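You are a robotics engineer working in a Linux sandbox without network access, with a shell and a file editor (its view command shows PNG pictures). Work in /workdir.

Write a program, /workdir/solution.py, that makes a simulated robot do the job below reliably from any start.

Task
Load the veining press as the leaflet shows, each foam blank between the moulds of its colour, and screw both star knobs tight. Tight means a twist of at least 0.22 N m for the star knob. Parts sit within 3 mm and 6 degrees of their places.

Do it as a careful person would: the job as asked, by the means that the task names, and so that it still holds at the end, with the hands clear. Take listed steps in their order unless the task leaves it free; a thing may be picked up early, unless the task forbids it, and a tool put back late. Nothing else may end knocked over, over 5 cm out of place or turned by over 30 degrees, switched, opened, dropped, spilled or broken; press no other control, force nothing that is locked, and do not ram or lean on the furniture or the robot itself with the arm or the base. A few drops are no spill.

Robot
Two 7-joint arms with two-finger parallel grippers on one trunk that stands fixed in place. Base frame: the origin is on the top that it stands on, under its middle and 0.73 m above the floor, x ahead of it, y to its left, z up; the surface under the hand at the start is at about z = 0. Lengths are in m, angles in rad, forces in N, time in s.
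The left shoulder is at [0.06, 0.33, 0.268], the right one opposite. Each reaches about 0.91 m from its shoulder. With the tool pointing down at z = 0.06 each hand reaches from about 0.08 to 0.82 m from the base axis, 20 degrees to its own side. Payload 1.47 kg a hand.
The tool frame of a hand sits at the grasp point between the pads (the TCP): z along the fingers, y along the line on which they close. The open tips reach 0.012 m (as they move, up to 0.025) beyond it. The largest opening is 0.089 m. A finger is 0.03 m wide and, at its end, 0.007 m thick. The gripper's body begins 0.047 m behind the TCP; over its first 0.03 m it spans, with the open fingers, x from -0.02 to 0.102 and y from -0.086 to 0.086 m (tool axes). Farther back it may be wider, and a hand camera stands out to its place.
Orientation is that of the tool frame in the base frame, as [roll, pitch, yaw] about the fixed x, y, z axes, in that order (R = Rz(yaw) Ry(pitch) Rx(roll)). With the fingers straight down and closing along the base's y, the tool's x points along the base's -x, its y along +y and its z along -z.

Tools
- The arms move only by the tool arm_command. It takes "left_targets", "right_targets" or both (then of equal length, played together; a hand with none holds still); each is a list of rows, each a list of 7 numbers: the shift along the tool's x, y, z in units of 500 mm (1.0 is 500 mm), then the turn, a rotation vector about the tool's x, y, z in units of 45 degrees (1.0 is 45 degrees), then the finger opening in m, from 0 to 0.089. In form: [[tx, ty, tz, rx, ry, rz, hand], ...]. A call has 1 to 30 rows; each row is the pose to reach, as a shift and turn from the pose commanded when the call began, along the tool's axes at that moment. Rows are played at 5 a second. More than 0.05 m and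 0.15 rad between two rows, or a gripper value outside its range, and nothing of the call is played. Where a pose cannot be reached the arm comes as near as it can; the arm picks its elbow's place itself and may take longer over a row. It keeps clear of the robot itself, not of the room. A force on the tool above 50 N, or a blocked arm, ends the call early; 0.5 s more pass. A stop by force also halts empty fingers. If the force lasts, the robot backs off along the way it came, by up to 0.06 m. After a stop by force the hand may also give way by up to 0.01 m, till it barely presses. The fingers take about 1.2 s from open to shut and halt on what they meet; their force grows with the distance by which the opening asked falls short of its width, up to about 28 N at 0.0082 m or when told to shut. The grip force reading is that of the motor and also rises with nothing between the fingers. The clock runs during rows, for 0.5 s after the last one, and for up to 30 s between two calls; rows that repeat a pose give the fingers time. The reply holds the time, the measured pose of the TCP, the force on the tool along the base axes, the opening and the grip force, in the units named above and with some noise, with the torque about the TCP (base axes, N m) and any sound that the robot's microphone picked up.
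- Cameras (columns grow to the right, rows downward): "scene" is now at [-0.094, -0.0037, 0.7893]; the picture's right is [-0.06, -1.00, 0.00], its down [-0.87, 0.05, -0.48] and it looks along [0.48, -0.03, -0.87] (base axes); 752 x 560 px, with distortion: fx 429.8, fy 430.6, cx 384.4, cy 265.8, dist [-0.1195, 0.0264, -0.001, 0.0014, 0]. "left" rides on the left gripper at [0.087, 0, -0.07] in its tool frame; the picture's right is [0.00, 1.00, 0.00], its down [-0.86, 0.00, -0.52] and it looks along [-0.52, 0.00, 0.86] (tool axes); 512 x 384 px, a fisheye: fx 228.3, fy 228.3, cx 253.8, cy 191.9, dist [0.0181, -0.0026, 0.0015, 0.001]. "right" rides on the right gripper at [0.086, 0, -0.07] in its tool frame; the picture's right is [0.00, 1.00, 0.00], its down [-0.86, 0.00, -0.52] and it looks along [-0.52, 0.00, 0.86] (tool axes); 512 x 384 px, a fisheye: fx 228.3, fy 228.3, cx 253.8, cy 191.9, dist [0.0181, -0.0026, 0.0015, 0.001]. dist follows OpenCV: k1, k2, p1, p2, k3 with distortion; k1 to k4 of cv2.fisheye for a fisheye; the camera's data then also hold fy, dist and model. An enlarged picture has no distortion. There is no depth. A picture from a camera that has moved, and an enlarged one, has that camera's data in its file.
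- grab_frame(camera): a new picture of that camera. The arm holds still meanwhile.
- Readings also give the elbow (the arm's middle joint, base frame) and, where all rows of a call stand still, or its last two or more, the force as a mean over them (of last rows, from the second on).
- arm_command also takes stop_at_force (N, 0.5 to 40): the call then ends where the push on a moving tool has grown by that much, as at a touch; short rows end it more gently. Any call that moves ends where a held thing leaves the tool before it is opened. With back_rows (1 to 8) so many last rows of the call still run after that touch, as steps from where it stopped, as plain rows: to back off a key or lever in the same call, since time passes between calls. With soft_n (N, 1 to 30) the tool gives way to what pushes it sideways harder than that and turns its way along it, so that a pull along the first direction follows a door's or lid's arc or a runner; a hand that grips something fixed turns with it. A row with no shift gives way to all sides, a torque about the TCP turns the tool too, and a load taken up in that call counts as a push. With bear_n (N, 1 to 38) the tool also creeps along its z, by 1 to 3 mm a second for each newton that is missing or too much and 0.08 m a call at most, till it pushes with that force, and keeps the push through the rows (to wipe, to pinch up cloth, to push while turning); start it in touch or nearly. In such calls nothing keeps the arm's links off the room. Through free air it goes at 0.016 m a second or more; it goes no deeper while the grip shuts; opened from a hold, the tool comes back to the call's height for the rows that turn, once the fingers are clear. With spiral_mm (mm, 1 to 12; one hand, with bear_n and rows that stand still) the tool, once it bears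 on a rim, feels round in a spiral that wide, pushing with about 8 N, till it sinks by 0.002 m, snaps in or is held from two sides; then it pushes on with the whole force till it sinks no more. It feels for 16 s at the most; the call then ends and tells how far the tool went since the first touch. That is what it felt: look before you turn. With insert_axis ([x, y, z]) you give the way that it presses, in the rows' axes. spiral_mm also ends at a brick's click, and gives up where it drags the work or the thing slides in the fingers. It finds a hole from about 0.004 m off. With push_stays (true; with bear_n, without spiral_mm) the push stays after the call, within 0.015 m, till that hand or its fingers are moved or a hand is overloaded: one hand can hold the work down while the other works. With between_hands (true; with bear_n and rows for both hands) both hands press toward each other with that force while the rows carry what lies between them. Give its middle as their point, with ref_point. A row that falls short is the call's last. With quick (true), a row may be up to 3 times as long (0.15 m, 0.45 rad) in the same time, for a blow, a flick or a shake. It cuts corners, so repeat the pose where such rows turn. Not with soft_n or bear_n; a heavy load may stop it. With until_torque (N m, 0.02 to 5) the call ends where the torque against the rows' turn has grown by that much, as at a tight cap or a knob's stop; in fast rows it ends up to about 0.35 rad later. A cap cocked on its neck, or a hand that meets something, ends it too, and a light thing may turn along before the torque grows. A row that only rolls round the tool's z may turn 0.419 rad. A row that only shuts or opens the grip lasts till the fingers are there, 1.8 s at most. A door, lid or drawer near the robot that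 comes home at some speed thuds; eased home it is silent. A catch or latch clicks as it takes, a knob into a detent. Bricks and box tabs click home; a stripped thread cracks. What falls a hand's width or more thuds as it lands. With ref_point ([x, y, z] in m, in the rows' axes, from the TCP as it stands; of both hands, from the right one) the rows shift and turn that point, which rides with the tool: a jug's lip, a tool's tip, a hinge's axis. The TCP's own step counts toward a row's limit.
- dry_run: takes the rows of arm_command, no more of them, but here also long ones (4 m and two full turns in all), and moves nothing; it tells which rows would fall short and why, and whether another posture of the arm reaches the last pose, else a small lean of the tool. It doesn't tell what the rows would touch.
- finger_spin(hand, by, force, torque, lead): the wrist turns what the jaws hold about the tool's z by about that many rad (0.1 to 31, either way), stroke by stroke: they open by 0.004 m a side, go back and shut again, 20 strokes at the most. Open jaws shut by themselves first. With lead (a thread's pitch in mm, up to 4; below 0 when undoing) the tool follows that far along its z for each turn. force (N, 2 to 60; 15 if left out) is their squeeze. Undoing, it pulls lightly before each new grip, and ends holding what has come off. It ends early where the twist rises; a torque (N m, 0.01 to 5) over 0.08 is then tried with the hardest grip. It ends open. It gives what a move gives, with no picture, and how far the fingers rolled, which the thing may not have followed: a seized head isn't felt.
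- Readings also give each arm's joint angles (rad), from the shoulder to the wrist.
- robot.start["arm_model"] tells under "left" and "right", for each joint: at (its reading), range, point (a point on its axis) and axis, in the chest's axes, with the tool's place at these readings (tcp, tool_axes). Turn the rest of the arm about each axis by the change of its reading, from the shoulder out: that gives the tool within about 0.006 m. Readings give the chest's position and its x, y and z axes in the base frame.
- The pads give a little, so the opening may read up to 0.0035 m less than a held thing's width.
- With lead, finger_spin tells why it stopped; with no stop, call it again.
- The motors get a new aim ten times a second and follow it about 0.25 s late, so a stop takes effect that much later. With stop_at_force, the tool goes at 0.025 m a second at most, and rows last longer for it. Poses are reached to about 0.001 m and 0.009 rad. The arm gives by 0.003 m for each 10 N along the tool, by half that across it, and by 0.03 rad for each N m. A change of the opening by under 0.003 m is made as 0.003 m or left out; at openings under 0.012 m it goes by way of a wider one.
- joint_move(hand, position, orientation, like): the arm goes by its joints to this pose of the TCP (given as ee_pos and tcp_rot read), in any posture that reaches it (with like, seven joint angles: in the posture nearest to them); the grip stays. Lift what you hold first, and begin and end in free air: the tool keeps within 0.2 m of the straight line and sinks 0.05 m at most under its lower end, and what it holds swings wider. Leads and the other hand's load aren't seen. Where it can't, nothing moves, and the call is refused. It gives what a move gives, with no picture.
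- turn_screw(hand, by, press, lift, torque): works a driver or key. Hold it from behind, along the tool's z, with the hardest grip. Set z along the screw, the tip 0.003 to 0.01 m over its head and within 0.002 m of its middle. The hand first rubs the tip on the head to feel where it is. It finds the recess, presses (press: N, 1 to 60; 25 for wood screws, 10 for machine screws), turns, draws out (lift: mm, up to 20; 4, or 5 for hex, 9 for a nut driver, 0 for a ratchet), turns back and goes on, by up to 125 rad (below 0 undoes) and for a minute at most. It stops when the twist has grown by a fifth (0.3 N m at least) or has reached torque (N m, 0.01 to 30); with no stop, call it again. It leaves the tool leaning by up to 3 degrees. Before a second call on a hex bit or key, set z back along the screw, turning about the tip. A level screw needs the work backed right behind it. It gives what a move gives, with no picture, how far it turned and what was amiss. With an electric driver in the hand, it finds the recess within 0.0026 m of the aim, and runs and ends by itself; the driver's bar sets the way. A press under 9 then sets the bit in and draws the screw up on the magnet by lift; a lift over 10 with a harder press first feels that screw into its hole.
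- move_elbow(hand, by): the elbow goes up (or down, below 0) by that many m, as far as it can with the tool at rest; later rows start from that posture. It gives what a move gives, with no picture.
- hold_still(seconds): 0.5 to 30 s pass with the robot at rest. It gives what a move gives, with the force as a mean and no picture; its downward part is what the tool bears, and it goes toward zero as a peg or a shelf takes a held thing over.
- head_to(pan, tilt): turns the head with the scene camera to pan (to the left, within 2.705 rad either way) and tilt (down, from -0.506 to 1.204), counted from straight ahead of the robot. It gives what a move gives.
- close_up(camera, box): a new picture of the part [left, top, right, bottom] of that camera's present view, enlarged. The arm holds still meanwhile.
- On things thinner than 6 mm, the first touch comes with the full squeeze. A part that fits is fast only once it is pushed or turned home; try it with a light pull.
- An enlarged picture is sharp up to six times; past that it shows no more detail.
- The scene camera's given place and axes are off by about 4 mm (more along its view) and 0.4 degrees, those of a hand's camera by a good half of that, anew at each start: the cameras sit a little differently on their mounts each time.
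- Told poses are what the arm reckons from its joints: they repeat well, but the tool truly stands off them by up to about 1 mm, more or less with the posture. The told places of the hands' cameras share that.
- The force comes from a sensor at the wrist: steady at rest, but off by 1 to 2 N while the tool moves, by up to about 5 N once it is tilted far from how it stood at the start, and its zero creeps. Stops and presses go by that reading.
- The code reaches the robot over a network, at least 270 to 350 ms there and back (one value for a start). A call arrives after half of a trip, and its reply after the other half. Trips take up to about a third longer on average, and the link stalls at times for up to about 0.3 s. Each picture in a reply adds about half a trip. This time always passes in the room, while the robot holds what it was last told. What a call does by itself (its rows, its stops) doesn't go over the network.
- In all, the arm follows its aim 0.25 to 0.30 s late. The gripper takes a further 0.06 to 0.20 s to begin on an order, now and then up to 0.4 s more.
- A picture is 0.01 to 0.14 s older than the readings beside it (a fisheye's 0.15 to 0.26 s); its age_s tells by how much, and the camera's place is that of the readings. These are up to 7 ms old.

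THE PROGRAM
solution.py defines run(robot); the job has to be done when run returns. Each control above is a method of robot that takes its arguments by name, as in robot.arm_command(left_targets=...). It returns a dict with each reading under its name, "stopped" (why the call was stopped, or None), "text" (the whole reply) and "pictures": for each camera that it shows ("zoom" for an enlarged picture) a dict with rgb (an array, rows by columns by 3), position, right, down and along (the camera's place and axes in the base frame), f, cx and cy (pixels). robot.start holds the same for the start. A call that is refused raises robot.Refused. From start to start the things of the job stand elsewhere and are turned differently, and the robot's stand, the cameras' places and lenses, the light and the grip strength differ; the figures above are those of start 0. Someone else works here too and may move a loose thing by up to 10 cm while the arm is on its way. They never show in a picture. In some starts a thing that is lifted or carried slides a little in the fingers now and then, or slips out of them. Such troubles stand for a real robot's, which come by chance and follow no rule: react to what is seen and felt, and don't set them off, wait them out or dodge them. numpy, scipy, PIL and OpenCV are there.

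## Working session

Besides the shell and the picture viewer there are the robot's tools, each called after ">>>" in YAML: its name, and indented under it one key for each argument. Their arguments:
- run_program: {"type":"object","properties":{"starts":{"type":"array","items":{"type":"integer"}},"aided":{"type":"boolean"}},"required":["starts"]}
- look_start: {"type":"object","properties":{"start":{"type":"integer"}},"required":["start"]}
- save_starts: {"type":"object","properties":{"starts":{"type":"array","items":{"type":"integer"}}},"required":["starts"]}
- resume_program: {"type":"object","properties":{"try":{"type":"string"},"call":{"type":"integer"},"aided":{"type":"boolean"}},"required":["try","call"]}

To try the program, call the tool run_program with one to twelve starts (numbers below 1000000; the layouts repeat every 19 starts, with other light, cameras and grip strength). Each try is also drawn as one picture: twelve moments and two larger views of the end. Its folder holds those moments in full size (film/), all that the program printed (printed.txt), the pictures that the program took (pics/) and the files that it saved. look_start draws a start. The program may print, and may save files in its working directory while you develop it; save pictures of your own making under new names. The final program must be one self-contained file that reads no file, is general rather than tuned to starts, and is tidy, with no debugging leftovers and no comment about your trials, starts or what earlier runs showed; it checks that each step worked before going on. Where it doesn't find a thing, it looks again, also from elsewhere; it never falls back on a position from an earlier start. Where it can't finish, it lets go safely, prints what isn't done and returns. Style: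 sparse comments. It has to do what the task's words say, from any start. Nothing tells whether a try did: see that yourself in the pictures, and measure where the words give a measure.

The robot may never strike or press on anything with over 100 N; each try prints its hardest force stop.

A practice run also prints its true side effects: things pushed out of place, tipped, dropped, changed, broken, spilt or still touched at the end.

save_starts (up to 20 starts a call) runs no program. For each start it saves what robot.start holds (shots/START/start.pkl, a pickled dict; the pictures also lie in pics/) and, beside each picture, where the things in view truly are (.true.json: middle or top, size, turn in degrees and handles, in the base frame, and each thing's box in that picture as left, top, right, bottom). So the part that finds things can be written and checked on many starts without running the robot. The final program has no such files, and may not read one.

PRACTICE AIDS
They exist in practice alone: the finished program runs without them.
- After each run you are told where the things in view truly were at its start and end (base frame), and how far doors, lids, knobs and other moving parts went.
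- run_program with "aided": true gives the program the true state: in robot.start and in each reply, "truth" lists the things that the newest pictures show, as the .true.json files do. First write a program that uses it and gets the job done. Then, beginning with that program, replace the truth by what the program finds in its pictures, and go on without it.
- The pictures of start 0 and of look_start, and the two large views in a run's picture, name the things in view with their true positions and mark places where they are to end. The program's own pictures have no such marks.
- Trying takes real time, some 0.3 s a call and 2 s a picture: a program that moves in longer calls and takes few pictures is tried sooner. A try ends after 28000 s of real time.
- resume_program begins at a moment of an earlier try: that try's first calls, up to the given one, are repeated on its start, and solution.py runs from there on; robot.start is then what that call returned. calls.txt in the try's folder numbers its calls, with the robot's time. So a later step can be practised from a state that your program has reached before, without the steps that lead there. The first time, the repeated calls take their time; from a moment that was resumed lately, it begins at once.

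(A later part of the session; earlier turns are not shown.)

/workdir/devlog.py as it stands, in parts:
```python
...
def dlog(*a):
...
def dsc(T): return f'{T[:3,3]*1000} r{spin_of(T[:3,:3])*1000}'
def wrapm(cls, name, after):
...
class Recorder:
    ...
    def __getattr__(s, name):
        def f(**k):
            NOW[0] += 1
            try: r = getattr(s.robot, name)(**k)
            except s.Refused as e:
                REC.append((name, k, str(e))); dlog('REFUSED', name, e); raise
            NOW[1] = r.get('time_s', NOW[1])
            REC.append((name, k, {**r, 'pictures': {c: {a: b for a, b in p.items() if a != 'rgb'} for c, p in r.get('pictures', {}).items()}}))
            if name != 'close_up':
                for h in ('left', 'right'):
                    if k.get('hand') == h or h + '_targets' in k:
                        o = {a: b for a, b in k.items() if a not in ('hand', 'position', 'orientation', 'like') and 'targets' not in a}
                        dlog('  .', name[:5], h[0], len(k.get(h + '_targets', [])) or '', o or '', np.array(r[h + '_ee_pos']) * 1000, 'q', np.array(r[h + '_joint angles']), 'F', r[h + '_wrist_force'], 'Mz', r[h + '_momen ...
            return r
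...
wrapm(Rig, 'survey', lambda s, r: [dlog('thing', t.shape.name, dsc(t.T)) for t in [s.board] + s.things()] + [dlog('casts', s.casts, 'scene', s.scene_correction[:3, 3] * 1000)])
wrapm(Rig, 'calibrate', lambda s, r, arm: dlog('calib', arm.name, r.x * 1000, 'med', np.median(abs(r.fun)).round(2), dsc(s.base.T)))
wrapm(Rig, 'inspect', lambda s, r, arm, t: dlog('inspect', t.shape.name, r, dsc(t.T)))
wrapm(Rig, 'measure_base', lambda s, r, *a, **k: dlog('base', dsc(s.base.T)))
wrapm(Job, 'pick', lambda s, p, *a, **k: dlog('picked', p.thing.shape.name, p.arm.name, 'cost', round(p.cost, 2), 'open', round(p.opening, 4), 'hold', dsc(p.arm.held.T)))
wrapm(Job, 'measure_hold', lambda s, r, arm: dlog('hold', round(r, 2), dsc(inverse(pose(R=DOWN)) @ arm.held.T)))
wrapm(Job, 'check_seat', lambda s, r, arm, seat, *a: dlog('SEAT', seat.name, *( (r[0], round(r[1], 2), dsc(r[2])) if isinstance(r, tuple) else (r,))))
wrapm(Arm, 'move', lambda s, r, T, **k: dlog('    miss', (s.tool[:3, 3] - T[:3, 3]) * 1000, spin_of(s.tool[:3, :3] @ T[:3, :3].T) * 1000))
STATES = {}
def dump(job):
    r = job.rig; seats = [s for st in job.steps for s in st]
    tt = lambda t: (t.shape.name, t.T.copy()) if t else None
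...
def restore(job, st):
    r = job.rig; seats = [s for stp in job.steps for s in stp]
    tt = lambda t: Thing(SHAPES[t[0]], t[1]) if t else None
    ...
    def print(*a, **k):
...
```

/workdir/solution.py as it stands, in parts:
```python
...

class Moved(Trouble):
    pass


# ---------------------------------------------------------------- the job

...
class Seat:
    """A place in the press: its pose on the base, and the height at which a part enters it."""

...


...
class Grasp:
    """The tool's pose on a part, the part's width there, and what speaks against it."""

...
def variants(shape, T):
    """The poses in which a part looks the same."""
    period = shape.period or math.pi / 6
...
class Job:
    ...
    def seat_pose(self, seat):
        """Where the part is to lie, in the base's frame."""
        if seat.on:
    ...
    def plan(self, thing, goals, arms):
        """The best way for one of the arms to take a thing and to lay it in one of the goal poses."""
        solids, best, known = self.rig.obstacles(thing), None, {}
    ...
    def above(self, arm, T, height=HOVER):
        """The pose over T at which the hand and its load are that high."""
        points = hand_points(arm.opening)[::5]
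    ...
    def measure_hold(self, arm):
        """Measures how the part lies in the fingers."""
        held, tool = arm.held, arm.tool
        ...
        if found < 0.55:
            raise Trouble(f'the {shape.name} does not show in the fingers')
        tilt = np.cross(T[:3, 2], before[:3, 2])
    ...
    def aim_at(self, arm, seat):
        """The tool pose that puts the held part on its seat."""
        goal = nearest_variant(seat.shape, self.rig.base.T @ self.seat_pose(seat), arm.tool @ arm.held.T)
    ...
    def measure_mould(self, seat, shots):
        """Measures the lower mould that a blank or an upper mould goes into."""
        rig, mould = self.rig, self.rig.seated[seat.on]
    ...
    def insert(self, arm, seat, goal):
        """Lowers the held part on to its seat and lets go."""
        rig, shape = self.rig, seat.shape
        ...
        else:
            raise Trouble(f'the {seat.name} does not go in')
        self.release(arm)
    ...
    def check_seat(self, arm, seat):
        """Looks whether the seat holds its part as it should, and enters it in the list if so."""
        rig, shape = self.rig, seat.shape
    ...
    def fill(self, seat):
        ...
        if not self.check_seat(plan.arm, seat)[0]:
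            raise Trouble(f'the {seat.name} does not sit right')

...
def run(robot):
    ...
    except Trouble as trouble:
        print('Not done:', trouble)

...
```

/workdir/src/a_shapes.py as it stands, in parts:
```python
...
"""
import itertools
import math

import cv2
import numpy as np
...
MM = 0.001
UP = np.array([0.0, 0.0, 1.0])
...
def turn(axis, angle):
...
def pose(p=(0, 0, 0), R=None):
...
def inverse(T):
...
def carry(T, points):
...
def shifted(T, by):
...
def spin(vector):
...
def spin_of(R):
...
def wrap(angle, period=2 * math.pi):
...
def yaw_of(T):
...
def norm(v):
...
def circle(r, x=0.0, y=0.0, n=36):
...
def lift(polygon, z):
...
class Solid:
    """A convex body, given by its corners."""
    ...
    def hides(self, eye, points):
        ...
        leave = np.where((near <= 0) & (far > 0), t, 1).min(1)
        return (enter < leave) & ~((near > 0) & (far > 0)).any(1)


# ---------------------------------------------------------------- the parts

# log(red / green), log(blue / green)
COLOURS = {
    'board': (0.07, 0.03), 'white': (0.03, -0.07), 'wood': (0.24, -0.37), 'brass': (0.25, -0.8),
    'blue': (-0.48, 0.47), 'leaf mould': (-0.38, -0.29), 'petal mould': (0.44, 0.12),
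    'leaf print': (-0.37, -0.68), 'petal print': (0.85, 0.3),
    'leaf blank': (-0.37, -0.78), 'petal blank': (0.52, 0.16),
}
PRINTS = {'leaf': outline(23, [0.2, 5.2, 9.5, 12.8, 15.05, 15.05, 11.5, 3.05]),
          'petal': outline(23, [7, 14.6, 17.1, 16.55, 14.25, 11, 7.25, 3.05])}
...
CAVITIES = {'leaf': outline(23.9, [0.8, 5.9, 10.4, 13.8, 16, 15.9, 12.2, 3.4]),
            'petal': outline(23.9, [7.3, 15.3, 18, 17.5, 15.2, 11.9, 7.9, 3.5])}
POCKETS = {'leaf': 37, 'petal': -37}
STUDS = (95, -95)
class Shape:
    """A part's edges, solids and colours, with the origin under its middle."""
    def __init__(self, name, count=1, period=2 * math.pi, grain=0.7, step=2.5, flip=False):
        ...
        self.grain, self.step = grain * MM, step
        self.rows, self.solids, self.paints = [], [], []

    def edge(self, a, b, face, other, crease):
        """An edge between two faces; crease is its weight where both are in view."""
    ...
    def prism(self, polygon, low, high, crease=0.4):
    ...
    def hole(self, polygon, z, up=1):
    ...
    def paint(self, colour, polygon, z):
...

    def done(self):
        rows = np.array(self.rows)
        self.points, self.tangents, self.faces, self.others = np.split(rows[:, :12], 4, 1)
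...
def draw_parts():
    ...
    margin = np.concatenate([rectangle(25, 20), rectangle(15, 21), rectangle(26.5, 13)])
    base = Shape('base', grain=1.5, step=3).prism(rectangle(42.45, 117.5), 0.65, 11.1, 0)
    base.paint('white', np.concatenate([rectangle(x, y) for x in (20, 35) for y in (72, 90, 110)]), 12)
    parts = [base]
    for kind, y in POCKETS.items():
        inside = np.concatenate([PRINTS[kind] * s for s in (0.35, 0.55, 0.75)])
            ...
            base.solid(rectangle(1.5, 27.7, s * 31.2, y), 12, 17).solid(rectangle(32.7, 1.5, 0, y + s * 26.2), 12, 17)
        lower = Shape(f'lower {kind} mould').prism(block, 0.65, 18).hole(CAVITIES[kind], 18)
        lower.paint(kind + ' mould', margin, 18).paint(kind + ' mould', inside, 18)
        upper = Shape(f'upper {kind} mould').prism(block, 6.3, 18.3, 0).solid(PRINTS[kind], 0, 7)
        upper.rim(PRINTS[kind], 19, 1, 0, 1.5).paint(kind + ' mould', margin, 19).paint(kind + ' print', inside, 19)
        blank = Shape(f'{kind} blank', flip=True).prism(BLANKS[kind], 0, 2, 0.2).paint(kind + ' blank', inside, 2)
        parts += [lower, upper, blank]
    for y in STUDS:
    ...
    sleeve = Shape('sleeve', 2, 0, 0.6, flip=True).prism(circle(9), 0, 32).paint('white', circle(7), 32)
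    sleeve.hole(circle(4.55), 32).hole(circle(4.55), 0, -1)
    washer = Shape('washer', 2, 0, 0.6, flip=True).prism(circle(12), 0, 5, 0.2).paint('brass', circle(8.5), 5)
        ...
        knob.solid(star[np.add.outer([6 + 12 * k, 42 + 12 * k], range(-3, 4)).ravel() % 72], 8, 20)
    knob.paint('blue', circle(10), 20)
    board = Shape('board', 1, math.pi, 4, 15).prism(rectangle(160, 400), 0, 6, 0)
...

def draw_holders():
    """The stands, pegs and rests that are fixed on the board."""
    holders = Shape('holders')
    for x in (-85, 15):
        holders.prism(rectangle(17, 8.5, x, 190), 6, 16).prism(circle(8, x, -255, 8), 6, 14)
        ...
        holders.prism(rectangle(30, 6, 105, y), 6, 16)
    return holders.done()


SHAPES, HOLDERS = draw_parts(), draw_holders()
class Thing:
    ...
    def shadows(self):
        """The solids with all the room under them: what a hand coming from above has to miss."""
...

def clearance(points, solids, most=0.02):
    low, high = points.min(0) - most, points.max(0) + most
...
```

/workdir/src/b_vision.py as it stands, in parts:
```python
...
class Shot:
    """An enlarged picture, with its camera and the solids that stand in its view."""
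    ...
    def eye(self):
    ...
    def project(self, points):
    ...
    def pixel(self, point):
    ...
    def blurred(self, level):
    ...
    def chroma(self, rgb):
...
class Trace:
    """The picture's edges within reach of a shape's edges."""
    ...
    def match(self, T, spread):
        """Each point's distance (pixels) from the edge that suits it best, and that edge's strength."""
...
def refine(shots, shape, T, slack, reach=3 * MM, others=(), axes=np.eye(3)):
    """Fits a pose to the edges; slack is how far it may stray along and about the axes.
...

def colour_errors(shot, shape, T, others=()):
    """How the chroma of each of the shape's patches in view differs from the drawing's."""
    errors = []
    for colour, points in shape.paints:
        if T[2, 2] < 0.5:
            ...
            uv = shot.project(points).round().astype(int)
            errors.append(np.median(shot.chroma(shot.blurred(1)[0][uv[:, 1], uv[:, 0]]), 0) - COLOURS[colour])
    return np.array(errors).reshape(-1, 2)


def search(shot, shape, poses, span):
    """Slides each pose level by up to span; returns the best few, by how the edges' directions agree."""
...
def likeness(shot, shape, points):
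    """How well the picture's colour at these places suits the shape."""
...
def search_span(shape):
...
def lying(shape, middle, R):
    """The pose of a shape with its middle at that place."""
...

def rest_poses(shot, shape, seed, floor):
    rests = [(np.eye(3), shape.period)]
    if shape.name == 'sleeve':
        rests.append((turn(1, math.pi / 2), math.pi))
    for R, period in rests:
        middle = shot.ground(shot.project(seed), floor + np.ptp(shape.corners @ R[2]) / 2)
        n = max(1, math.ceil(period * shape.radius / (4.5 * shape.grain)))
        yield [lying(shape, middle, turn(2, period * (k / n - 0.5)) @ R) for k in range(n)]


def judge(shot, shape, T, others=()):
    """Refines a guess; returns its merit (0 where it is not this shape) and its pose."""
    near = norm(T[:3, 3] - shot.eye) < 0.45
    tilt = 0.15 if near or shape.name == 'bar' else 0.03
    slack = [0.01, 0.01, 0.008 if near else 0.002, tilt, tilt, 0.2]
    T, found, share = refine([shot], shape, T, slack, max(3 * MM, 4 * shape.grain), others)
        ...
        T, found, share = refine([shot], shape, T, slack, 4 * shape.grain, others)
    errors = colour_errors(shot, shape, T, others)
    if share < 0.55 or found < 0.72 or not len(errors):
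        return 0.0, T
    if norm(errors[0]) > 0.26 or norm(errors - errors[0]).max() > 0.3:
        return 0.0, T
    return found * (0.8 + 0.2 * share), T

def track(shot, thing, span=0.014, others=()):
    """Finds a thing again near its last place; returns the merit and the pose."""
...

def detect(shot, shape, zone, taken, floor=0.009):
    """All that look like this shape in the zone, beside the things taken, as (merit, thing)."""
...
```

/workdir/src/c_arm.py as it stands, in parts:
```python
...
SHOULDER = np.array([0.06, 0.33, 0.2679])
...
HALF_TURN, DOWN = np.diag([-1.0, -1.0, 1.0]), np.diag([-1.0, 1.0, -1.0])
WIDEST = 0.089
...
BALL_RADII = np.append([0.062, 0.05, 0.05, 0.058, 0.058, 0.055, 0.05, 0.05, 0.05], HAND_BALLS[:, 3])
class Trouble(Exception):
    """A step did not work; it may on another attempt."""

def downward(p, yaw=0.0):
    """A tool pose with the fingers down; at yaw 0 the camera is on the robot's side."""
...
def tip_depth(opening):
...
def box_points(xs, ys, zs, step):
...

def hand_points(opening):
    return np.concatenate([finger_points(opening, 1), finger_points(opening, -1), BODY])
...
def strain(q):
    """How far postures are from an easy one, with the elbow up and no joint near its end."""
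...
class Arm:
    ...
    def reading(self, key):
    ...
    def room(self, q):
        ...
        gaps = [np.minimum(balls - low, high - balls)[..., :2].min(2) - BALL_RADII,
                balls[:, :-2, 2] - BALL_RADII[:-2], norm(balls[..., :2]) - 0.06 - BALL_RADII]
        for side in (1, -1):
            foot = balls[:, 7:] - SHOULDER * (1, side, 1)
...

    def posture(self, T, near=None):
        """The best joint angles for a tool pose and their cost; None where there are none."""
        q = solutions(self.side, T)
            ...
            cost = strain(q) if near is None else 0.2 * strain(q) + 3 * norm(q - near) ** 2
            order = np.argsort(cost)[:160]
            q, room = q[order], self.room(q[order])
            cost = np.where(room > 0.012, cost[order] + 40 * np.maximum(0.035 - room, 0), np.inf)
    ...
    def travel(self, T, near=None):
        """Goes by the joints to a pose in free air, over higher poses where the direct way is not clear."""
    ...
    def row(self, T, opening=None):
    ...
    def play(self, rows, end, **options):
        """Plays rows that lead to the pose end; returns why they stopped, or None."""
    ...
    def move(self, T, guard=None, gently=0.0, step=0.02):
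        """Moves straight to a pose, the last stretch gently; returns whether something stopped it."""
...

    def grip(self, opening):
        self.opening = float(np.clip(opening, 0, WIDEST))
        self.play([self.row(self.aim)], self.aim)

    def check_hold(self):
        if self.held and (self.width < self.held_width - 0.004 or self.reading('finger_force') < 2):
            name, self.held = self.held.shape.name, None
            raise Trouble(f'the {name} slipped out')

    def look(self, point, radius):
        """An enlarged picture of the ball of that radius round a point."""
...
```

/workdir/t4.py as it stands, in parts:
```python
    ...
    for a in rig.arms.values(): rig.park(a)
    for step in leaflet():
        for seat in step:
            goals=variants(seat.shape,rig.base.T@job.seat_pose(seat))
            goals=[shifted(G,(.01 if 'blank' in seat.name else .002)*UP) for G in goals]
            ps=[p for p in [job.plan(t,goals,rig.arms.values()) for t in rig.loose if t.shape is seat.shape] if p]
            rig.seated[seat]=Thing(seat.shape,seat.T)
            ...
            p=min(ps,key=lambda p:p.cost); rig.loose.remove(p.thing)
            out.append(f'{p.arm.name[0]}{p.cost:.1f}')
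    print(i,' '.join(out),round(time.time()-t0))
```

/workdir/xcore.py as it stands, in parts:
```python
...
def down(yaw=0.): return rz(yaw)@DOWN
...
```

View /tmp/o.png

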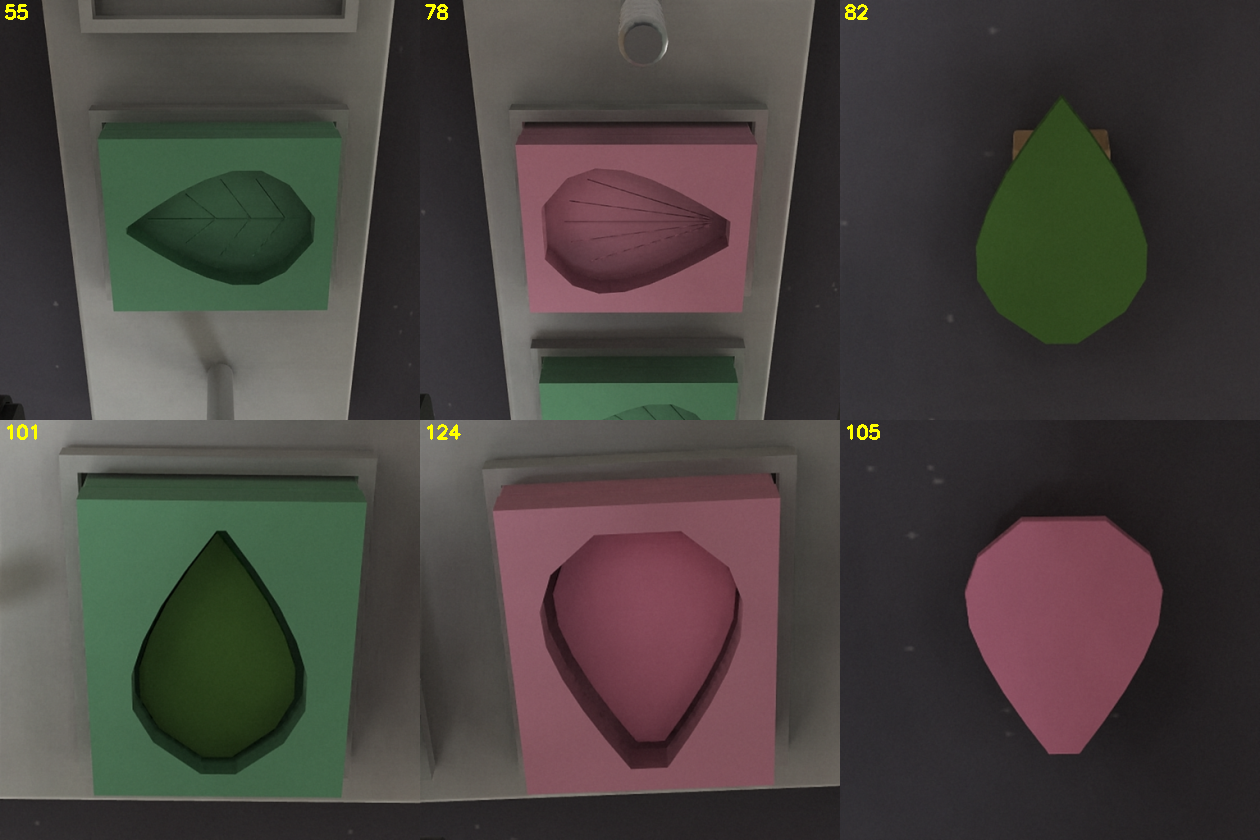

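```bash
cd /workdir && cp -r src src_v0 && python - <<'E'
def sub(path, pairs):
    s=open(path).read()
    for a,b in pairs:
        assert s.count(a)==1,(path,a,s.count(a))
        s=s.replace(a,b)
    open(path,'w').write(s)

sub('src/a_shapes.py',[
("""        return (enter < leave) & ~((near > 0) & (far > 0)).any(1)

""","""        return (enter < leave) & ~((near > 0) & (far > 0)).any(1)


class Mouth(Solid):
    \"\"\"An opening in a top: it hides what lies under that top and is not seen through it.\"\"\"

    def hides(self, eye, points):
        return (points[:, 2] < self.corners[:, 2].min()) & ~super().hides(eye, points)

"""),
("""        self.rows, self.solids, self.paints = [], [], []
""","""        self.rows, self.solids, self.paints = [], [], []
        self.rests = [np.eye(3)] + [turn(1, math.pi)] * flip
"""),
("""    def done(self):
""","""    def rest(self, *turns):
        \"\"\"Adds other ways in which the part can lie, those nearest to upright first.\"\"\"
        self.rests += turns
        return self

    def done(self):
"""),
("0.65, 11.1, 0)","0.65, 11.1, 0.3)"),
("""    parts = [base]
""","""    parts, side, over = [base], turn(1, math.pi / 2), turn(1, math.pi)
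    sides = [side @ turn(2, k * math.pi / 2) for k in range(4)]
"""),
(""".prism(block, 6.3, 18.3, 0).solid(PRINTS[kind], 0, 7)""",""".prism(block, 6.3, 18.3, 0).solid(PRINTS[kind], 0, 7)
        upper.rim(PRINTS[kind], 0, -1, 1, 0.4)"""),
("parts += [lower, upper, blank]","parts += [lower.rest(*sides, over), upper.rest(*sides, over), blank]"),
("sleeve.hole(circle(4.55), 32).hole(circle(4.55), 0, -1)","sleeve.hole(circle(4.55), 32).hole(circle(4.55), 0, -1).rest(side)"),
("knob.paint('blue', circle(10), 20)","knob.paint('blue', circle(10), 20).rest(side, over)"),
('''def draw_holders():
    """The stands, pegs and rests that are fixed on the board."""
    holders = Shape('holders')
''','''def draw_holders():
    """The stands, pegs and rests that are fixed on the board, and the leaflet behind it."""
    holders = Shape('holders')
'''),
("""    return holders.done()
""","""    section = ((0.165, 0), (0.315, 0.27), (0.38, 0.27), (0.38, 0))
    holders.solids.append(Solid([(x, y, z) for y in (-0.3, 0.3) for x, z in section]))
    return holders.done()
"""),
])

sub('src/b_vision.py',[
('''def colour_errors(shot, shape, T, others=()):
    """How the chroma of each of the shape's patches in view differs from the drawing's."""
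    errors = []
''','''def colours(shot, shape, T, others=()):
    """The chroma of each of the shape's patches in view: as seen, and as drawn."""
    pairs = []
'''),
("""            errors.append(np.median(shot.chroma(shot.blurred(1)[0][uv[:, 1], uv[:, 0]]), 0) - COLOURS[colour])
    return np.array(errors).reshape(-1, 2)
""",'''            pairs.append((np.median(shot.chroma(shot.blurred(1)[0][uv[:, 1], uv[:, 0]]), 0), np.array(COLOURS[colour])))
    return pairs


def colour_miss(shot, shape, T, others=()):
    """How far the patches' colours are from the drawing's, with allowance for gloss."""
    return max((norm(seen - drawn * np.clip(seen @ drawn / (drawn @ drawn), 0.55, 1.2))
                for seen, drawn in colours(shot, shape, T, others)), default=1.0)


def colour_cast(shot, shape, T):
    return next((seen - drawn for seen, drawn in colours(shot, shape, T)), 0)


def veins(shot, points):
    """How strongly thin dark lines show between these points, against the picture's grain."""
    light = shot.blurred(1)[0].mean(2)
    dips = cv2.GaussianBlur(light, (0, 0), 1.2 * MM / shot.pixel(points.mean(0))) - light
    mask = np.zeros(light.shape, np.uint8)
    cv2.fillConvexPoly(mask, cv2.convexHull(shot.project(points).round().astype(np.int32)), 1)
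    if mask.sum() < 200:
        return np.inf
    low, middle, high = np.percentile(dips[mask > 0], (1, 50, 99))
    return (high + low - 2 * middle) / np.median(light[mask > 0])
'''),
("""def rest_poses(shot, shape, seed, floor):
    rests = [(np.eye(3), shape.period)]
    if shape.name == 'sleeve':
        rests.append((turn(1, math.pi / 2), math.pi))
    for R, period in rests:
        middle = shot.ground(shot.project(seed), floor + np.ptp(shape.corners @ R[2]) / 2)
        n = max(1, math.ceil(period * shape.radius / (4.5 * shape.grain)))
        yield [lying(shape, middle, turn(2, period * (k / n - 0.5)) @ R) for k in range(n)]
""",'''def standing(shape, R):
    """How high the middle of a shape that is turned so is over the floor."""
    return -((shape.corners - shape.middle) @ R[2]).min()


def rest_poses(shot, shape, seed, floor, thorough):
    """Lists of poses in which a part may lie there; thorough ones have it fallen over or leaning."""
    for R in shape.rests:
        upright, flat = R[2, 2] > 0.5, abs(R[2, 2]) > 0.5
        if (flat and not upright and shape.flip) or not (upright or thorough or shape.flip):
            continue
        period = shape.period if flat else 2 * math.pi
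        n = max(1, math.ceil(period * shape.radius / (4.5 * shape.grain)))
        leans = [np.zeros(3)]
        if thorough and flat:
            most = 0.36 if shape.radius > 0.1 else 0.75
            leans += [*lift(circle(most / 2.2, n=8), 0), *lift(circle(most, n=12), 0)]
        poses = []
        for lean, k in itertools.product(leans, range(n)):
            turned = spin(lean) @ turn(2, period * (k / n - 0.5)) @ R
            poses.append(lying(shape, shot.ground(shot.project(seed), floor + standing(shape, turned)), turned))
        yield poses[:n]
        if poses[n:]:
            yield poses[n:]
'''),
("""    tilt = 0.15 if near or shape.name == 'bar' else 0.03
""","""    tilt = 0.15 if near or shape.name == 'bar' or 0.1 < abs(T[2, 2]) < 0.99 else 0.03
"""),
("""    errors = colour_errors(shot, shape, T, others)
    if share < 0.55 or found < 0.72 or not len(errors):
        return 0.0, T
    if norm(errors[0]) > 0.26 or norm(errors - errors[0]).max() > 0.3:
        return 0.0, T
""","""    sunk = carry(T, shape.corners)[:, 2].min() < -0.005
    if share < 0.55 or found < 0.72 or sunk or colour_miss(shot, shape, T, others) > 0.23:
        return 0.0, T
"""),
])
s=open('src/b_vision.py').read()
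s=s[:s.index('def detect(')]+'''def examine(shot, shape, seed, floors, others=(), thorough=False):
    """The best pose of a shape near a place, and its merit; an upright one goes before others that fit as well."""
    results = [(0.0, None)]
    for floor in floors:
        for poses in rest_poses(shot, shape, seed, floor, thorough):
            for score, T in search(shot, shape, poses, search_span(shape)):
                if score > 0.4:
                    merit, T = judge(shot, shape, T, others)
                    odd = thorough and T[2, 2] < 0.9
                    results.append((merit * min(1, 0.65 + 0.55 * score) - 0.04 * odd, T))
            if max(r[0] for r in results) > 0.95:
                break
    return max(results, key=lambda r: r[0])


def seeds(shot, shape, zone, taken, floor, dim=0.0):
    """The places in the zone that have the shape's colour, best first; things taken are dimmed."""
    low, high = zone
    cell, level = 3 * shape.grain, floor + min(shape.size[2] / 2, 0.016 if shape.radius < 0.1 else 0.006)
    xs, ys = np.arange(low[0], high[0], cell), np.arange(low[1], high[1], cell)
    points = np.stack(np.broadcast_arrays(xs[:, None], ys[None], level), -1)
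    like = likeness(shot, shape, points)
    untried, free, done = np.ones_like(like), np.ones_like(like), 0
    while True:
        for solid in taken[done:]:
            corners = shot.ground(shot.project(solid.corners), level)[:, :2]
            corners = ((corners - low) / cell)[:, ::-1].clip(-1e4, 1e4).round().astype(np.int32)
            cv2.fillConvexPoly(free, cv2.convexHull(corners), dim)
        done = len(taken)
        heat = cv2.GaussianBlur(like * free, (0, 0), max(shape.size[:2]) / 4 / cell, borderType=cv2.BORDER_CONSTANT)
        i, j = np.unravel_index((heat * untried).argmax(), heat.shape)
        if heat[i, j] * untried[i, j] < (0.15 if dim else 0.25) * min(shape.size[:2]) / max(shape.size[:2]):
            return
        cv2.circle(untried, (int(j), int(i)), round(search_span(shape) / cell), 0, -1)
        yield points[i, j]


def detect(shot, shape, zone, taken, floor=0.009):
    """All that look like this shape in the zone, beside the solids taken, as (merit, thing)."""
    found, taken = [], list(taken)
    for seed in itertools.islice(seeds(shot, shape, zone, taken, floor), 30):
        merit, T = examine(shot, shape, seed, [floor])
        if merit > 0.72:
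            found.append((merit, Thing(shape, T)))
            if merit > 0.85:
                taken += found[-1][1].solids()
    return found
'''
open('src/b_vision.py','w').write(s)

sub('src/c_arm.py',[
("""                balls[:, :-2, 2] - BALL_RADII[:-2], norm(balls[..., :2]) - 0.06 - BALL_RADII]
""","""                balls[:, :10, 2] - BALL_RADII[:10] - 0.07, norm(balls[..., :2]) - 0.06 - BALL_RADII]
"""),
('''    def posture(self, T, near=None):
''','''    def posture(self, T, near=None, centred=False):
'''),
("""            order = np.argsort(cost)[:160]
""","""            cost = cost + 3 * centred * q[:, 6] ** 2
            order = np.argsort(cost)[:160]
"""),
('''    def grip(self, opening):
''','''    def roll(self, angle, step, push=0.0, before=(), after=(), **options):
        """Pushes along the tool's z and rolls round it, between two lists of openings; returns whether it stopped."""
        n = math.ceil(abs(angle) / step)
        self.opening = before[-1] if before else self.opening
        rows = [[0, 0, 0, 0, 0, 0, opening] for opening in before]
        rows += [[0, 0, push / 0.5, 0, 0, angle * k / n / (math.pi / 4), self.opening] for k in range(n + 1)]
        rows += [rows[-1][:6] + [opening] for opening in after]
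        self.opening = rows[-1][6]
        return bool(self.play(rows, self.aim @ pose((0, 0, push), turn(2, angle)), **options))

    def grip(self, opening):
'''),
("""            name, self.held = self.held.shape.name, None
            raise Trouble(f'the {name} slipped out')
""","""            name, self.held = self.held.shape.name, None
            self.rig.last_seen[name] = self.tool[:3, 3] * (1, 1, 0)
            raise Trouble(f'the {name} slipped out')
"""),
])
E
cat > src/d_rig.py <<'E'

# ---------------------------------------------------------------- what is where

PARTS = ['lower leaf mould', 'lower petal mould', 'upper leaf mould', 'upper petal mould', 'bar', 'knob', 'washer',
         'leaf blank', 'petal blank', 'sleeve']
BOARD_TOP = 0.006
TABLE = Solid(box_points((-1, 1), (-1, 1), (-0.1, 0), 2))


def level(T):
    return pose(T[:3, 3], turn(2, yaw_of(T)))


def on_board(T):
    return pose((*T[:2, 3], BOARD_TOP), turn(2, yaw_of(T)))


def righted(shape, T):
    """The same pose, the right way up where the part has no top, and with a level y axis as far as it can."""
    if shape.flip and T[2, 2] < -0.01:
        T = lying(shape, carry(T, shape.middle), T[:3, :3] @ turn(0, math.pi))
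    if not shape.period and T[2, 2] < 0.995:
        T = T @ pose(R=turn(2, math.atan2(T[2, 1], T[2, 0])))
    return T


class Rig:
    """The robot and what it knows of the table."""

    def __init__(self, robot):
        self.robot, self.state = robot, dict(robot.start)
        self.casts = {name: np.zeros(2) for name in ('scene', 'left', 'right')}
        self.scene_correction = np.eye(4)
        self.arms = {name: Arm(self, name) for name in ('left', 'right')}
        self.board = self.base = None
        self.loose, self.seated, self.last_seen = [], {}, {}

    def call(self, name, **arguments):
        try:
            reply = getattr(self.robot, name)(**arguments)
        except self.robot.Refused as refusal:
            raise Trouble(f'{name} was refused: {refusal}')
        self.state.update(reply)
        return reply

    def close_up(self, camera, lens, uv, half):
        size = np.array(lens['rgb'].shape[1::-1])
        half = half * min(1, (size / 2 / half).min())
        uv = np.clip(uv, half, size - half)
        box = np.concatenate([uv - half, uv + half]).round().astype(int).tolist()
        return self.call('close_up', camera=camera, box=box)['pictures']['zoom']

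    def scene(self, point, radius):
        lens = self.robot.start['pictures']['scene']
        view = Shot(lens)
        ray = (view.project(np.asarray(point)) - view.centre) / view.f
        uv = view.centre + view.f * ray * (1 + lens['dist'][0] * min(ray @ ray, 1))
        half = radius / view.pixel(np.asarray(point)) * np.array([1, view.size[1] / view.size[0]])
        return Shot(self.close_up('scene', lens, uv, half), self.scene_correction, self.casts['scene'])

    @property
    def walls(self):
        """The room that the arms may use; a narrow one until the board is found."""
        x, y = self.board.T[:2, 3] if self.board else (0.32, 0.1)
        return np.array([-1, y - 0.595, 0]), np.array([x + 0.36, 1.2, 2])

    @property
    def zone(self):
        x, y = self.board.T[:2, 3]
        return np.array([0.06, y - 0.58]), np.array([x + 0.3, y + 0.56])

    @property
    def holders(self):
        return Thing(HOLDERS, self.board.T)

    def in_press(self):
        return [Thing(t.shape, self.base.T @ t.T) for t in self.seated.values()]

    def things(self):
        return ([self.base] if self.base else []) + self.in_press() + self.loose

    def obstacles(self, but=None):
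        return [s for t in self.things() + [self.holders] if t is not but for s in t.shadows()] if self.board else []

    def blockers(self, but=None):
        return [s for t in self.things() if t is not but for s in t.solids()]

    def floors(self, point, margin=0.0, but=None):
        """The heights of the tops under a point, or within a margin of it."""
        solids = self.board.solids() + self.holders.solids()[:-1] + self.blockers(but)
        tops = [s.corners[:, 2].max() for s in solids]
        return [0.0] + [top for s, top in zip(solids, tops) if (s.planes @ (*point[:2], top - MM, 1)).max() < margin]

    def ground(self, point):
        return BOARD_TOP * (abs(carry(inverse(self.board.T), point)[:2]) < self.board.shape.size[:2] / 2).all()

    def nearer_arm(self, point):
        return self.arms['left' if point[1] > self.board.T[1, 3] - 0.05 else 'right']

    def park(self, arm):
        y = self.board.T[1, 3] if self.board else 0.1
        place = np.array([0.37, y - arm.side * 0.42, 0.3])
        if norm(arm.tool[:3, 3] - place) > 0.03:
            arm.travel(downward(place, math.pi - arm.side * 0.3))

    def view_from(self, arm, point, height, turned=None):
        """Brings the hand's camera over a point; with turned, from that much farther round."""
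        self.park(arm.other)
        poses = [downward((*point[:2], height), k * math.pi / 6) @ pose((0.03 - 0.3 * height, 0, 0)) for k in range(12)]
        like = turn(2, turned or 0) @ arm.tool[:3, :3]
        costs = [arm.posture(T)[1] + (3 if turned else 0.3) * norm(spin_of(T[:3, :3] @ like.T)) for T in poses]
        arm.travel(poses[int(np.argmin(costs))])

    def missing(self, name):
        held = [arm.held for arm in self.arms.values() if arm.held]
        return SHAPES[name].count - sum(t.shape.name == name for t in self.loose + held + list(self.seated.values()))

    def enter(self, thing):
        """Enters a missing part in the list, unless another thing is known to lie just there."""
        if self.missing(thing.shape.name) > 0 and all(
                norm(t.middle - thing.middle) > 0.014 or abs(t.middle - thing.middle)[2] > 0.011
                or t.shape.radius > 0.1 > thing.shape.radius for t in self.things()):
            self.loose.append(Thing(thing.shape, righted(thing.shape, thing.T)))

    def forget(self, thing):
        self.loose.remove(thing)
        self.last_seen[thing.shape.name] = thing.middle

    def gather(self, shots, names=PARTS):
        """Adds the missing parts that lie in the open in these pictures."""
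        for name in names:
            if self.missing(name) > 0:
                taken = self.blockers() + self.holders.solids()[-1:]
                found = [f for shot in shots for f in detect(shot, SHAPES[name], self.zone, taken)]
                for _, thing in sorted(found, key=lambda f: -f[0]):
                    self.enter(thing)

    def scrutinize(self, shot, shape, seed, but=None):
        """The best pose of a part near a place, however it may have fallen, and its merit."""
        tops = [top for z in (0.01, 0.04) for top in self.floors(shot.ground(shot.project(seed), z), 0.004, but)]
        floors = [0.004]
        for top in sorted(tops):
            floors += [top] * int(floors[-1] + 0.009 < top < 0.07)
        return examine(shot, shape, seed, floors, self.blockers(but), True)

    def comb(self, shots, name):
        """Searches these pictures for a missing part that may have fallen over, or on to something."""
        self.gather(shots, [name])
        shape, leaflet = SHAPES[name], self.holders.solids()[-1]
        for shot in shots:
            places = seeds(shot, shape, self.zone, self.blockers(), 0.009, 0.4)
            places = (p for p in places if not leaflet.hides(shot.eye, p[None])[0])
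            for seed in itertools.islice(places, 3 if shape.radius > 0.024 else 8):
                if self.missing(name) <= 0:
                    return
                merit, T = self.scrutinize(shot, shape, seed)
                if merit > 0.8:
                    self.enter(Thing(shape, T))

    def find_board(self):
        shape = SHAPES['board']
        for radius in (0.62, 0.8, 0.55):
            shot = self.scene((0.35, 0, 0), radius)
            guesses = [pose((0.35, 0, 0), turn(2, a)) for a in np.arange(-8, 9) * 0.04]
            fits = [refine([shot], shape, T, [0.05, 0.05, 1e-4, 1e-4, 1e-4, 0.1], 0.016)
                    for _, T in search(shot, shape, guesses, 0.22)]
            T, found, _ = max(fits, key=lambda f: f[1])
            if found > 0.4:
                self.board = Thing(shape, level(T))
                self.casts['scene'] = self.casts['scene'] + colour_cast(shot, shape, T)
                return
        raise Trouble('the board is not in sight')

    def overview(self):
        """Pictures of the whole table from the head, with the arms out of the way."""
        for arm in self.arms.values():
            self.park(arm)
        if not self.board:
            self.find_board()
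        return [self.scene(carry(self.board.T, (-0.055, y, 0)), 0.27) for y in (0, 0.31, -0.33)]

    def find_base(self, shots):
        """Finds the base, with all that it holds, in pictures from the head."""
        press = assembly(self.base.shape if self.base else SHAPES['base'], self.seated.values())
        found = [f for shot in shots for f in detect(shot, press, self.zone, self.holders.solids()[-1:], BOARD_TOP)]
        if not found:
            raise Trouble('the press base is not in sight')
        self.base = Thing(SHAPES['base'], on_board(max(found, key=lambda f: f[0])[1].T))

    def hunt(self, names, thorough=False):
        """Looks for missing parts with the hands' cameras, place by place, until all are found."""
        places = [(x, y) for x in (-0.11, 0.06) for y in (0.34, -0.36, 0.11, -0.13)]
        lost = [name for name in names if self.missing(name) > 0]
        side = 1 if lost and ('mould' in lost[0] or 'blank' in lost[0]) else -1
        for x, y in sorted(places, key=lambda p: (p[1] * side < 0, abs(p[1]) < 0.2)):
            if not any(self.missing(name) > 0 for name in names):
                return
            point = carry(self.board.T, (x, y, 0))
            arm = self.nearer_arm(point)
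            try:
                self.view_from(arm, point, 0.22)
            except Trouble:
                continue
            shots = [arm.look(point, 0.17)]
            self.gather(shots, names)
            for name in names * thorough:
                self.comb(shots, name)

    def calibrate(self, arm):
        """Finds how the hand's camera truly sits, from views of the base."""
        shape, views = SHAPES['base'], []
        self.park(arm.other)
        for x, y, z, yaw in ((-0.07, 0.02, 0.2, 3.14), (0.0, -0.03, 0.135, 1.7), (-0.035, 0.0, 0.135, 3.14),
                             (0.0, 0.03, 0.135, 4.6), (0.02, 0.0, 0.16, 5.8)):
            try:
                arm.travel(downward(carry(self.base.T, (x, y * arm.side, z)), yaw * arm.side))
            except Trouble:
                continue
            shot = arm.look(self.base.middle - 0.02 * UP, 0.135)
            merit, T = track(shot, self.base, 0.025)
            if not merit:
                raise Trouble('the press base has moved')
            self.base.T = on_board(T)
            self.casts[arm.name] = self.casts[arm.name] + 0.6 * colour_cast(shot, shape, T)
            trace = Trace(shot, shape, T, 0.7 * MM)
            gaps, strength = trace.match(T, 1.0)
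            views.append((arm.tool, trace, trace.uv + trace.normals * gaps[:, None], np.sqrt(trace.weight * strength)))
        if len(views) < 3:
            raise Trouble('too few views of the press base')

        def mounted(x):
            return arm.mount @ pose(x[:3], spin(x[3:6])) @ inverse(arm.mount)

        def errors(x):
            base, out = self.base.T @ pose((*x[6:8], 0), turn(2, x[8])), [x[:3] / 0.003, x[3:6] / 0.003]
            for tool, trace, seen, weight in views:
                trace.shot.camera = tool @ mounted(x) @ inverse(tool) @ trace.shot.told
                out.append(((trace.shot.project(carry(base, trace.points)) - seen) * trace.normals).sum(1) * weight)
            return np.concatenate(out)

        fit = least_squares(errors, np.zeros(9), loss='soft_l1', x_scale=MM)
        if np.percentile(abs(fit.fun), 90) > 2 or norm(fit.x[:3]) > 0.012:
            raise Trouble('the views of the press base disagree')
        arm.correction = mounted(fit.x)
        self.base.T = self.base.T @ pose((*fit.x[6:8], 0), turn(2, fit.x[8]))
        return fit

    def survey(self):
        self.board = self.base = None
        self.loose, self.scene_correction = [], np.eye(4)
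        shots = self.overview()
        self.find_base(shots[:1])
        self.gather(shots)
        seen = self.base.T.copy()
        for name in ('right', 'left'):
            self.calibrate(self.arms[name])
        shift = self.base.T[:3, 3] - seen[:3, 3]
        if norm(shift) < 0.02:
            self.scene_correction = pose(shift)
            for thing in self.loose + [self.board]:
                thing.T = shifted(thing.T, shift)
        self.hunt(PARTS)

    def recover(self, name):
        """Searches for a part: where it was last, then from the head, then from the hands."""
        if name in self.last_seen:
            point = self.last_seen.pop(name) * (1, 1, 0)
            arm = self.nearer_arm(point)
            with suppress(Trouble):
                self.view_from(arm, point, 0.18)
                self.comb([arm.look(point, 0.13)], name)
        if self.missing(name) > 0:
            self.comb(self.overview(), name)
        self.hunt([name], True)

    def settle(self, shot, thing):
        """Sets a part that lies flat exactly on what is under it."""
        shape, T = thing.shape, thing.T
        floor = min(self.floors(T[:3, 3], but=thing), key=lambda top: abs(top - T[2, 3]))
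        if T[2, 2] > math.cos(0.07 if shape.radius < 0.1 else 0.015) and abs(T[2, 3] - floor) < 0.003:
            flat = lying(shape, shot.ground(shot.project(thing.middle), floor + shape.middle[2]), turn(2, yaw_of(T)))
            thing.T = refine([shot], shape, flat, [0.003, 0.003, 1e-4, 1e-4, 1e-4, 0.05], 1.5 * MM)[0]

    def inspect(self, arm, target):
        """Measures a part and its neighbours from close by; returns whether it is still there."""
        shape = target.shape
        wide = arm.look(target.middle, max(0.115, shape.radius + 0.03))
        gone = []
        for thing in self.loose:
            near = norm(thing.middle - target.middle) < 0.07 + shape.radius + thing.shape.radius
            if near and Trace(wide, thing.shape, thing.T, MM, self.blockers(thing)).share > 0.7:
                merit, T = track(wide, thing, others=self.blockers(thing))
                if merit:
                    thing.T = righted(thing.shape, T)
                elif thing is not target:
                    gone.append(thing)
        self.loose = [t for t in self.loose if t not in gone]
        self.gather([wide])
        self.loose += [t for t in gone if self.missing(t.shape.name) > 0]
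        close = wide if shape.radius > 0.1 else arm.look(target.middle, shape.radius + 0.014)
        merit, T = track(close, target, 0.008, self.blockers(target))
        if merit < 0.9:
            merit, T = max((merit, T), self.scrutinize(close, shape, target.middle, target), key=lambda r: r[0])
        if merit < 0.7:
            self.forget(target)
            self.gather([wide], [shape.name])
            return False
        target.T = righted(shape, T)
        self.settle(close, target)
        return True

    def measure_base(self, arm, point=None, radius=0.055):
        """Measures the base past what lies on it and what the hand holds; returns the pictures."""
        shots = [arm.look(self.base.middle - 0.02 * UP, 0.135)]
        if point is not None:
            shots.append(arm.look(point, radius))
        for shot in shots if arm.held else ():
            shot.blockers += Thing(arm.held.shape, arm.tool @ arm.held.T).solids()
        shape, fits = self.base.shape, []
        turned = [self.base.T @ pose(R=turn(2, a)) for a in np.arange(-6, 7) * 0.04]
        for wider in (False, True):
            guesses = search(shots[0], assembly(shape, self.seated.values()), turned, 0.03) if wider else [(0, self.base.T)]
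            for _, T in guesses:
                others = [s for t in self.seated.values() for s in Thing(t.shape, T @ t.T).solids()]
                others += [s for t in self.loose for s in t.solids()]
                fits.append(refine(shots, shape, T, [0.004, 0.004, 0.001, 0.002, 0.002, 0.04], 3 * MM, others))
            T, found, share = max(fits, key=lambda f: f[1])
            if found > (0.55 if wider else 0.8) and share > 0.12:
                self.base.T = level(T)
                return shots
        raise Moved('the press base is not where it was')
E
python - <<'E'
def sub(path, pairs):
    s=open(path).read()
    for a,b in pairs:
        assert s.count(a)==1,(path,a,s.count(a))
        s=s.replace(a,b)
    open(path,'w').write(s)
sub('/workdir/src/a_shapes.py',[("import math\n","import math\nfrom contextlib import suppress\n"),
('''def clearance(''','''def assembly(base, parts):
    """The shape of the base together with the parts that lie on it."""
    whole = Shape('base', grain=1.5)
    for part in [Thing(base, np.eye(4)), *parts]:
        shape, R = part.shape, part.T[:3, :3].T
        rows = [carry(part.T, shape.points), shape.tangents @ R, shape.faces @ R, shape.others @ R, shape.creases]
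        whole.rows += list(np.column_stack(rows))
        whole.solids += part.solids()
    whole.paints = base.paints[:1] if parts else base.paints
    return whole.done()


def clearance(''')])
sub('/workdir/src/c_arm.py',[('''def downward(''','''class Moved(Trouble):
    """The press has to be found again."""


def downward(''')])
E
cat > src/e_task.py <<'E'

# ---------------------------------------------------------------- grasps

HOVER = 0.112
STEEPEST = 1.1


class Grasp:
    """The tool's pose on a part, the part's width there, and what speaks against it."""

    def __init__(self, tips, R, width, cost):
        self.width, self.cost = width * MM, cost
        self.T = pose(np.array(tips) * MM, R) @ pose((0, 0, -tip_depth(self.width)))


def pinches(name):
    """Where a part can be pinched: yaw, place along x, width, cost, sideways shifts, heights of the tips."""
    if 'mould' in name:
        heights = (7.5, 11, 2.5) if 'lower' in name else (9, 12.5, 2.5)
        return [(k * 90, 0, 58 if k % 2 else 48, 0, (0, 9, -9), heights) for k in range(4)]
    if 'blank' in name:
        x, width = (-6.4, 29) if 'leaf' in name else (7.5, 33)
        return [(k * 180, x, width, 0, (0,), (-1.8, 0.4)) for k in range(2)]
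    if name == 'bar':
        return [(k * 90, 0, 52, 0, (0, 15, -15, 30, -30, 45, -45), (2.5,)) for k in (1, 3)]
    if name == 'knob':
        return [(k * 30, 0, 34.5 if k % 2 else 39.5, 0 if k % 2 else 5, (0, 5, -5), (7, 2.5)) for k in range(12)]
    if name == 'sleeve':
        return [(k * 30, 0, 18, 0, (0, 3.5, -3.5, 7, -7), (14, 2.5)) for k in range(12)]
    return [(k * 30, 0, 24, 0, (0,), (1.0,)) for k in range(12)]


@functools.cache
def grasps(shape):
    found, top = [], shape.size[2] / MM
    pitches = range(-165, 181, 15) if top > 15 else (0, 15, -15) if top > 10 else (0,)
    for (yaw, x, width, cost, shifts, heights), pitch in itertools.product(pinches(shape.name), pitches):
        R = turn(2, math.radians(yaw))
        along, corner = math.cos(math.radians(pitch)), 16 * abs(math.sin(math.radians(pitch)))
        if abs(along) < 0.3:
            levels = [top / 2]
        else:
            levels = [h + corner for h in heights] if along > 0 else [top - heights[-1] - corner]
        for shift, (rank, z) in itertools.product(shifts, enumerate(levels)):
            if z < top - 2 or len(levels) == 1 or rank == len(levels) - 1:
                found.append(Grasp(R @ (shift, 0, z) + (x, 0, 0), R @ DOWN @ turn(1, math.radians(pitch)), width,
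                                   cost + 7 * abs(shift) * MM / shape.radius + 1.2 * rank))
    return found


def lean(T):
    return math.acos(min(1.0, -T[2, 2]))


def lean_cost(T):
    return 6 * lean(T)


def variants(shape, T):
    """The poses in which a part looks the same."""
    period = shape.period or math.pi / 6
    return [T @ pose(R=turn(2, k * period)) for k in range(round(2 * math.pi / period))]


def nearest_variant(shape, T, like):
    yaw = yaw_of(inverse(T) @ like)
    return T @ pose(R=turn(2, yaw - wrap(yaw, shape.period) if shape.period else yaw))


Plan = namedtuple('Plan', 'cost arm thing grasp opening joints goal goals steepest')


class Handler:
    """Takes parts up and lays them down."""

    def __init__(self, robot):
        self.rig = Rig(robot)
        self.failed = []

    def rate(self, arm, T, openings, solids):
        """The cost of bringing the hand down to a pose, with the posture and the opening for it."""
        options = [(np.inf, None)]
        for rank, opening in enumerate(openings):
            points = carry(T, hand_points(opening))
            if clearance(points, [TABLE] + self.rig.board.solids()) > 0.0002:
                gap = clearance(points, solids, 0.008)
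                options += [(3 * (1 - gap / 0.008) ** 2 + 0.4 * rank ** 2, opening)] * int(gap > 0.0008)
        cost, opening = min(options, key=lambda option: option[0])
        if opening:
            joints, strained = arm.posture(T)
            if joints is not None:
                high = arm.posture(shifted(T, (HOVER + 0.04 - T[2, 3]) * UP), joints)[0]
                if high is not None and abs(high - joints).max() < 0.9:
                    return cost + strained + 0.3 * strain(high) + lean_cost(T), joints, opening
        return np.inf, None, None

    def landing(self, arm, hold, width, goals, steepest, solids, known):
        """The cheapest of the goals for a part that is held so, and its cost."""
        best = np.inf, None
        for goal in goals:
            T = goal @ hold
            key = arm.name, width, T.round(3).tobytes()
            if lean(T) < steepest and abs(T[2, 1]) < 0.3 and lean_cost(T) < best[0]:
                if key not in known:
                    known[key] = self.rate(arm, T, [width + 0.006], solids)[0]
                best = min(best, (known[key], goal), key=lambda b: b[0])
        return best

    def covered(self, thing):
        higher = [t for t in self.rig.loose if t.middle[2] > thing.middle[2] + 0.003]
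        return clearance(carry(thing.T, thing.shape.points), [s for t in higher for s in t.shadows()]) < -0.002

    def plan(self, thing, goals, arms, steepest):
        """The best way for one of the arms to take a thing and to lay it in one of the goal poses."""
        if self.covered(thing):
            return None
        solids, best, known, options = self.rig.obstacles(thing), None, {}, []
        ups = np.array([goal[2, :3] for goal in goals])
        for arm, grasp in itertools.product(arms, grasps(thing.shape)):
            T, least = thing.T @ grasp.T, math.acos(min(1.0, (-ups @ grasp.T[:3, 2]).max()))
            if lean(T) < STEEPEST and abs(T[2, 1]) < 0.7 and least < steepest:
                cost = grasp.cost + 4 * max(0.0, arm.side * (T[1, 3] - self.rig.base.T[1, 3]) + 0.05)
                cost += 2 * self.failed.count((arm, grasp)) + 6 * abs(T[2, 1])
                options.append((cost + lean_cost(T) + 6 * least, cost, arm, grasp, T))
        for bound, cost, arm, grasp, T in sorted(options, key=lambda option: option[0]):
            if best and bound >= best.cost:
                break
            more, joints, opening = self.rate(arm, T, grasp.width + np.array([0.014, 0.009, 0.005]), solids)
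            if cost + more < (best.cost if best else np.inf):
                last, goal = self.landing(arm, grasp.T, grasp.width, goals, steepest, solids, known)
                if cost + more + last < (best.cost if best else np.inf):
                    best = Plan(cost + more + last, arm, thing, grasp, opening, joints, goal, goals, steepest)
        return best

    def above(self, arm, T, height=HOVER):
        """The pose over T at which the hand and its load are that high."""
        points = hand_points(arm.opening)
        if arm.held:
            points = np.concatenate([points, carry(arm.held.T, arm.held.shape.corners)])
        return shifted(T, (height - carry(T, points)[:, 2].min()) * UP)

    def rise(self, arm):
        T = self.above(arm, arm.aim)
        if T[2, 3] > arm.aim[2, 3] + 0.002:
            arm.move(T, step=0.016)

    def approach(self, plan):
        """Brings the open hand over the thing and looks closely; returns the plan as it stands after that."""
        rig, arm, thing = self.rig, plan.arm, plan.thing
        rig.park(arm.other)
        for _ in range(3):
            arm.travel(self.above(arm, thing.T @ plan.grasp.T), plan.joints)
            arm.grip(plan.opening)
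            if not rig.inspect(arm, thing):
                raise Trouble(f'the {thing.shape.name} is not where it was')
            plan = self.plan(thing, plan.goals, [arm], plan.steepest)
            if not plan:
                raise Trouble(f'the {thing.shape.name} cannot be taken as planned')
            T = thing.T @ plan.grasp.T
            if norm(spin_of(T[:3, :3] @ arm.aim[:3, :3].T)) < 0.35 and norm((T - arm.aim)[:2, 3]) < 0.03:
                break
        else:
            arm.travel(self.above(arm, T), plan.joints)
        arm.grip(plan.opening)
        return plan

    def pick(self, plan):
        plan = self.approach(plan)
        rig, arm, thing, width = self.rig, plan.arm, plan.thing, plan.grasp.width
        name, T = thing.shape.name, thing.T @ plan.grasp.T
        self.failed.append((arm, plan.grasp))
        entry = shifted(T, 0.025 * (UP - T[:3, 1] * T[2, 1]))
        arm.move(self.above(arm, entry, HOVER - 0.015))
        blocked = abs(T[2, 1]) > 0.04 and arm.move(entry, guard=5)
        lowest = carry(T, hand_points(width))[:, 2].min() - rig.ground(T[:3, 3])
        if lowest < 0.0015 and not blocked:
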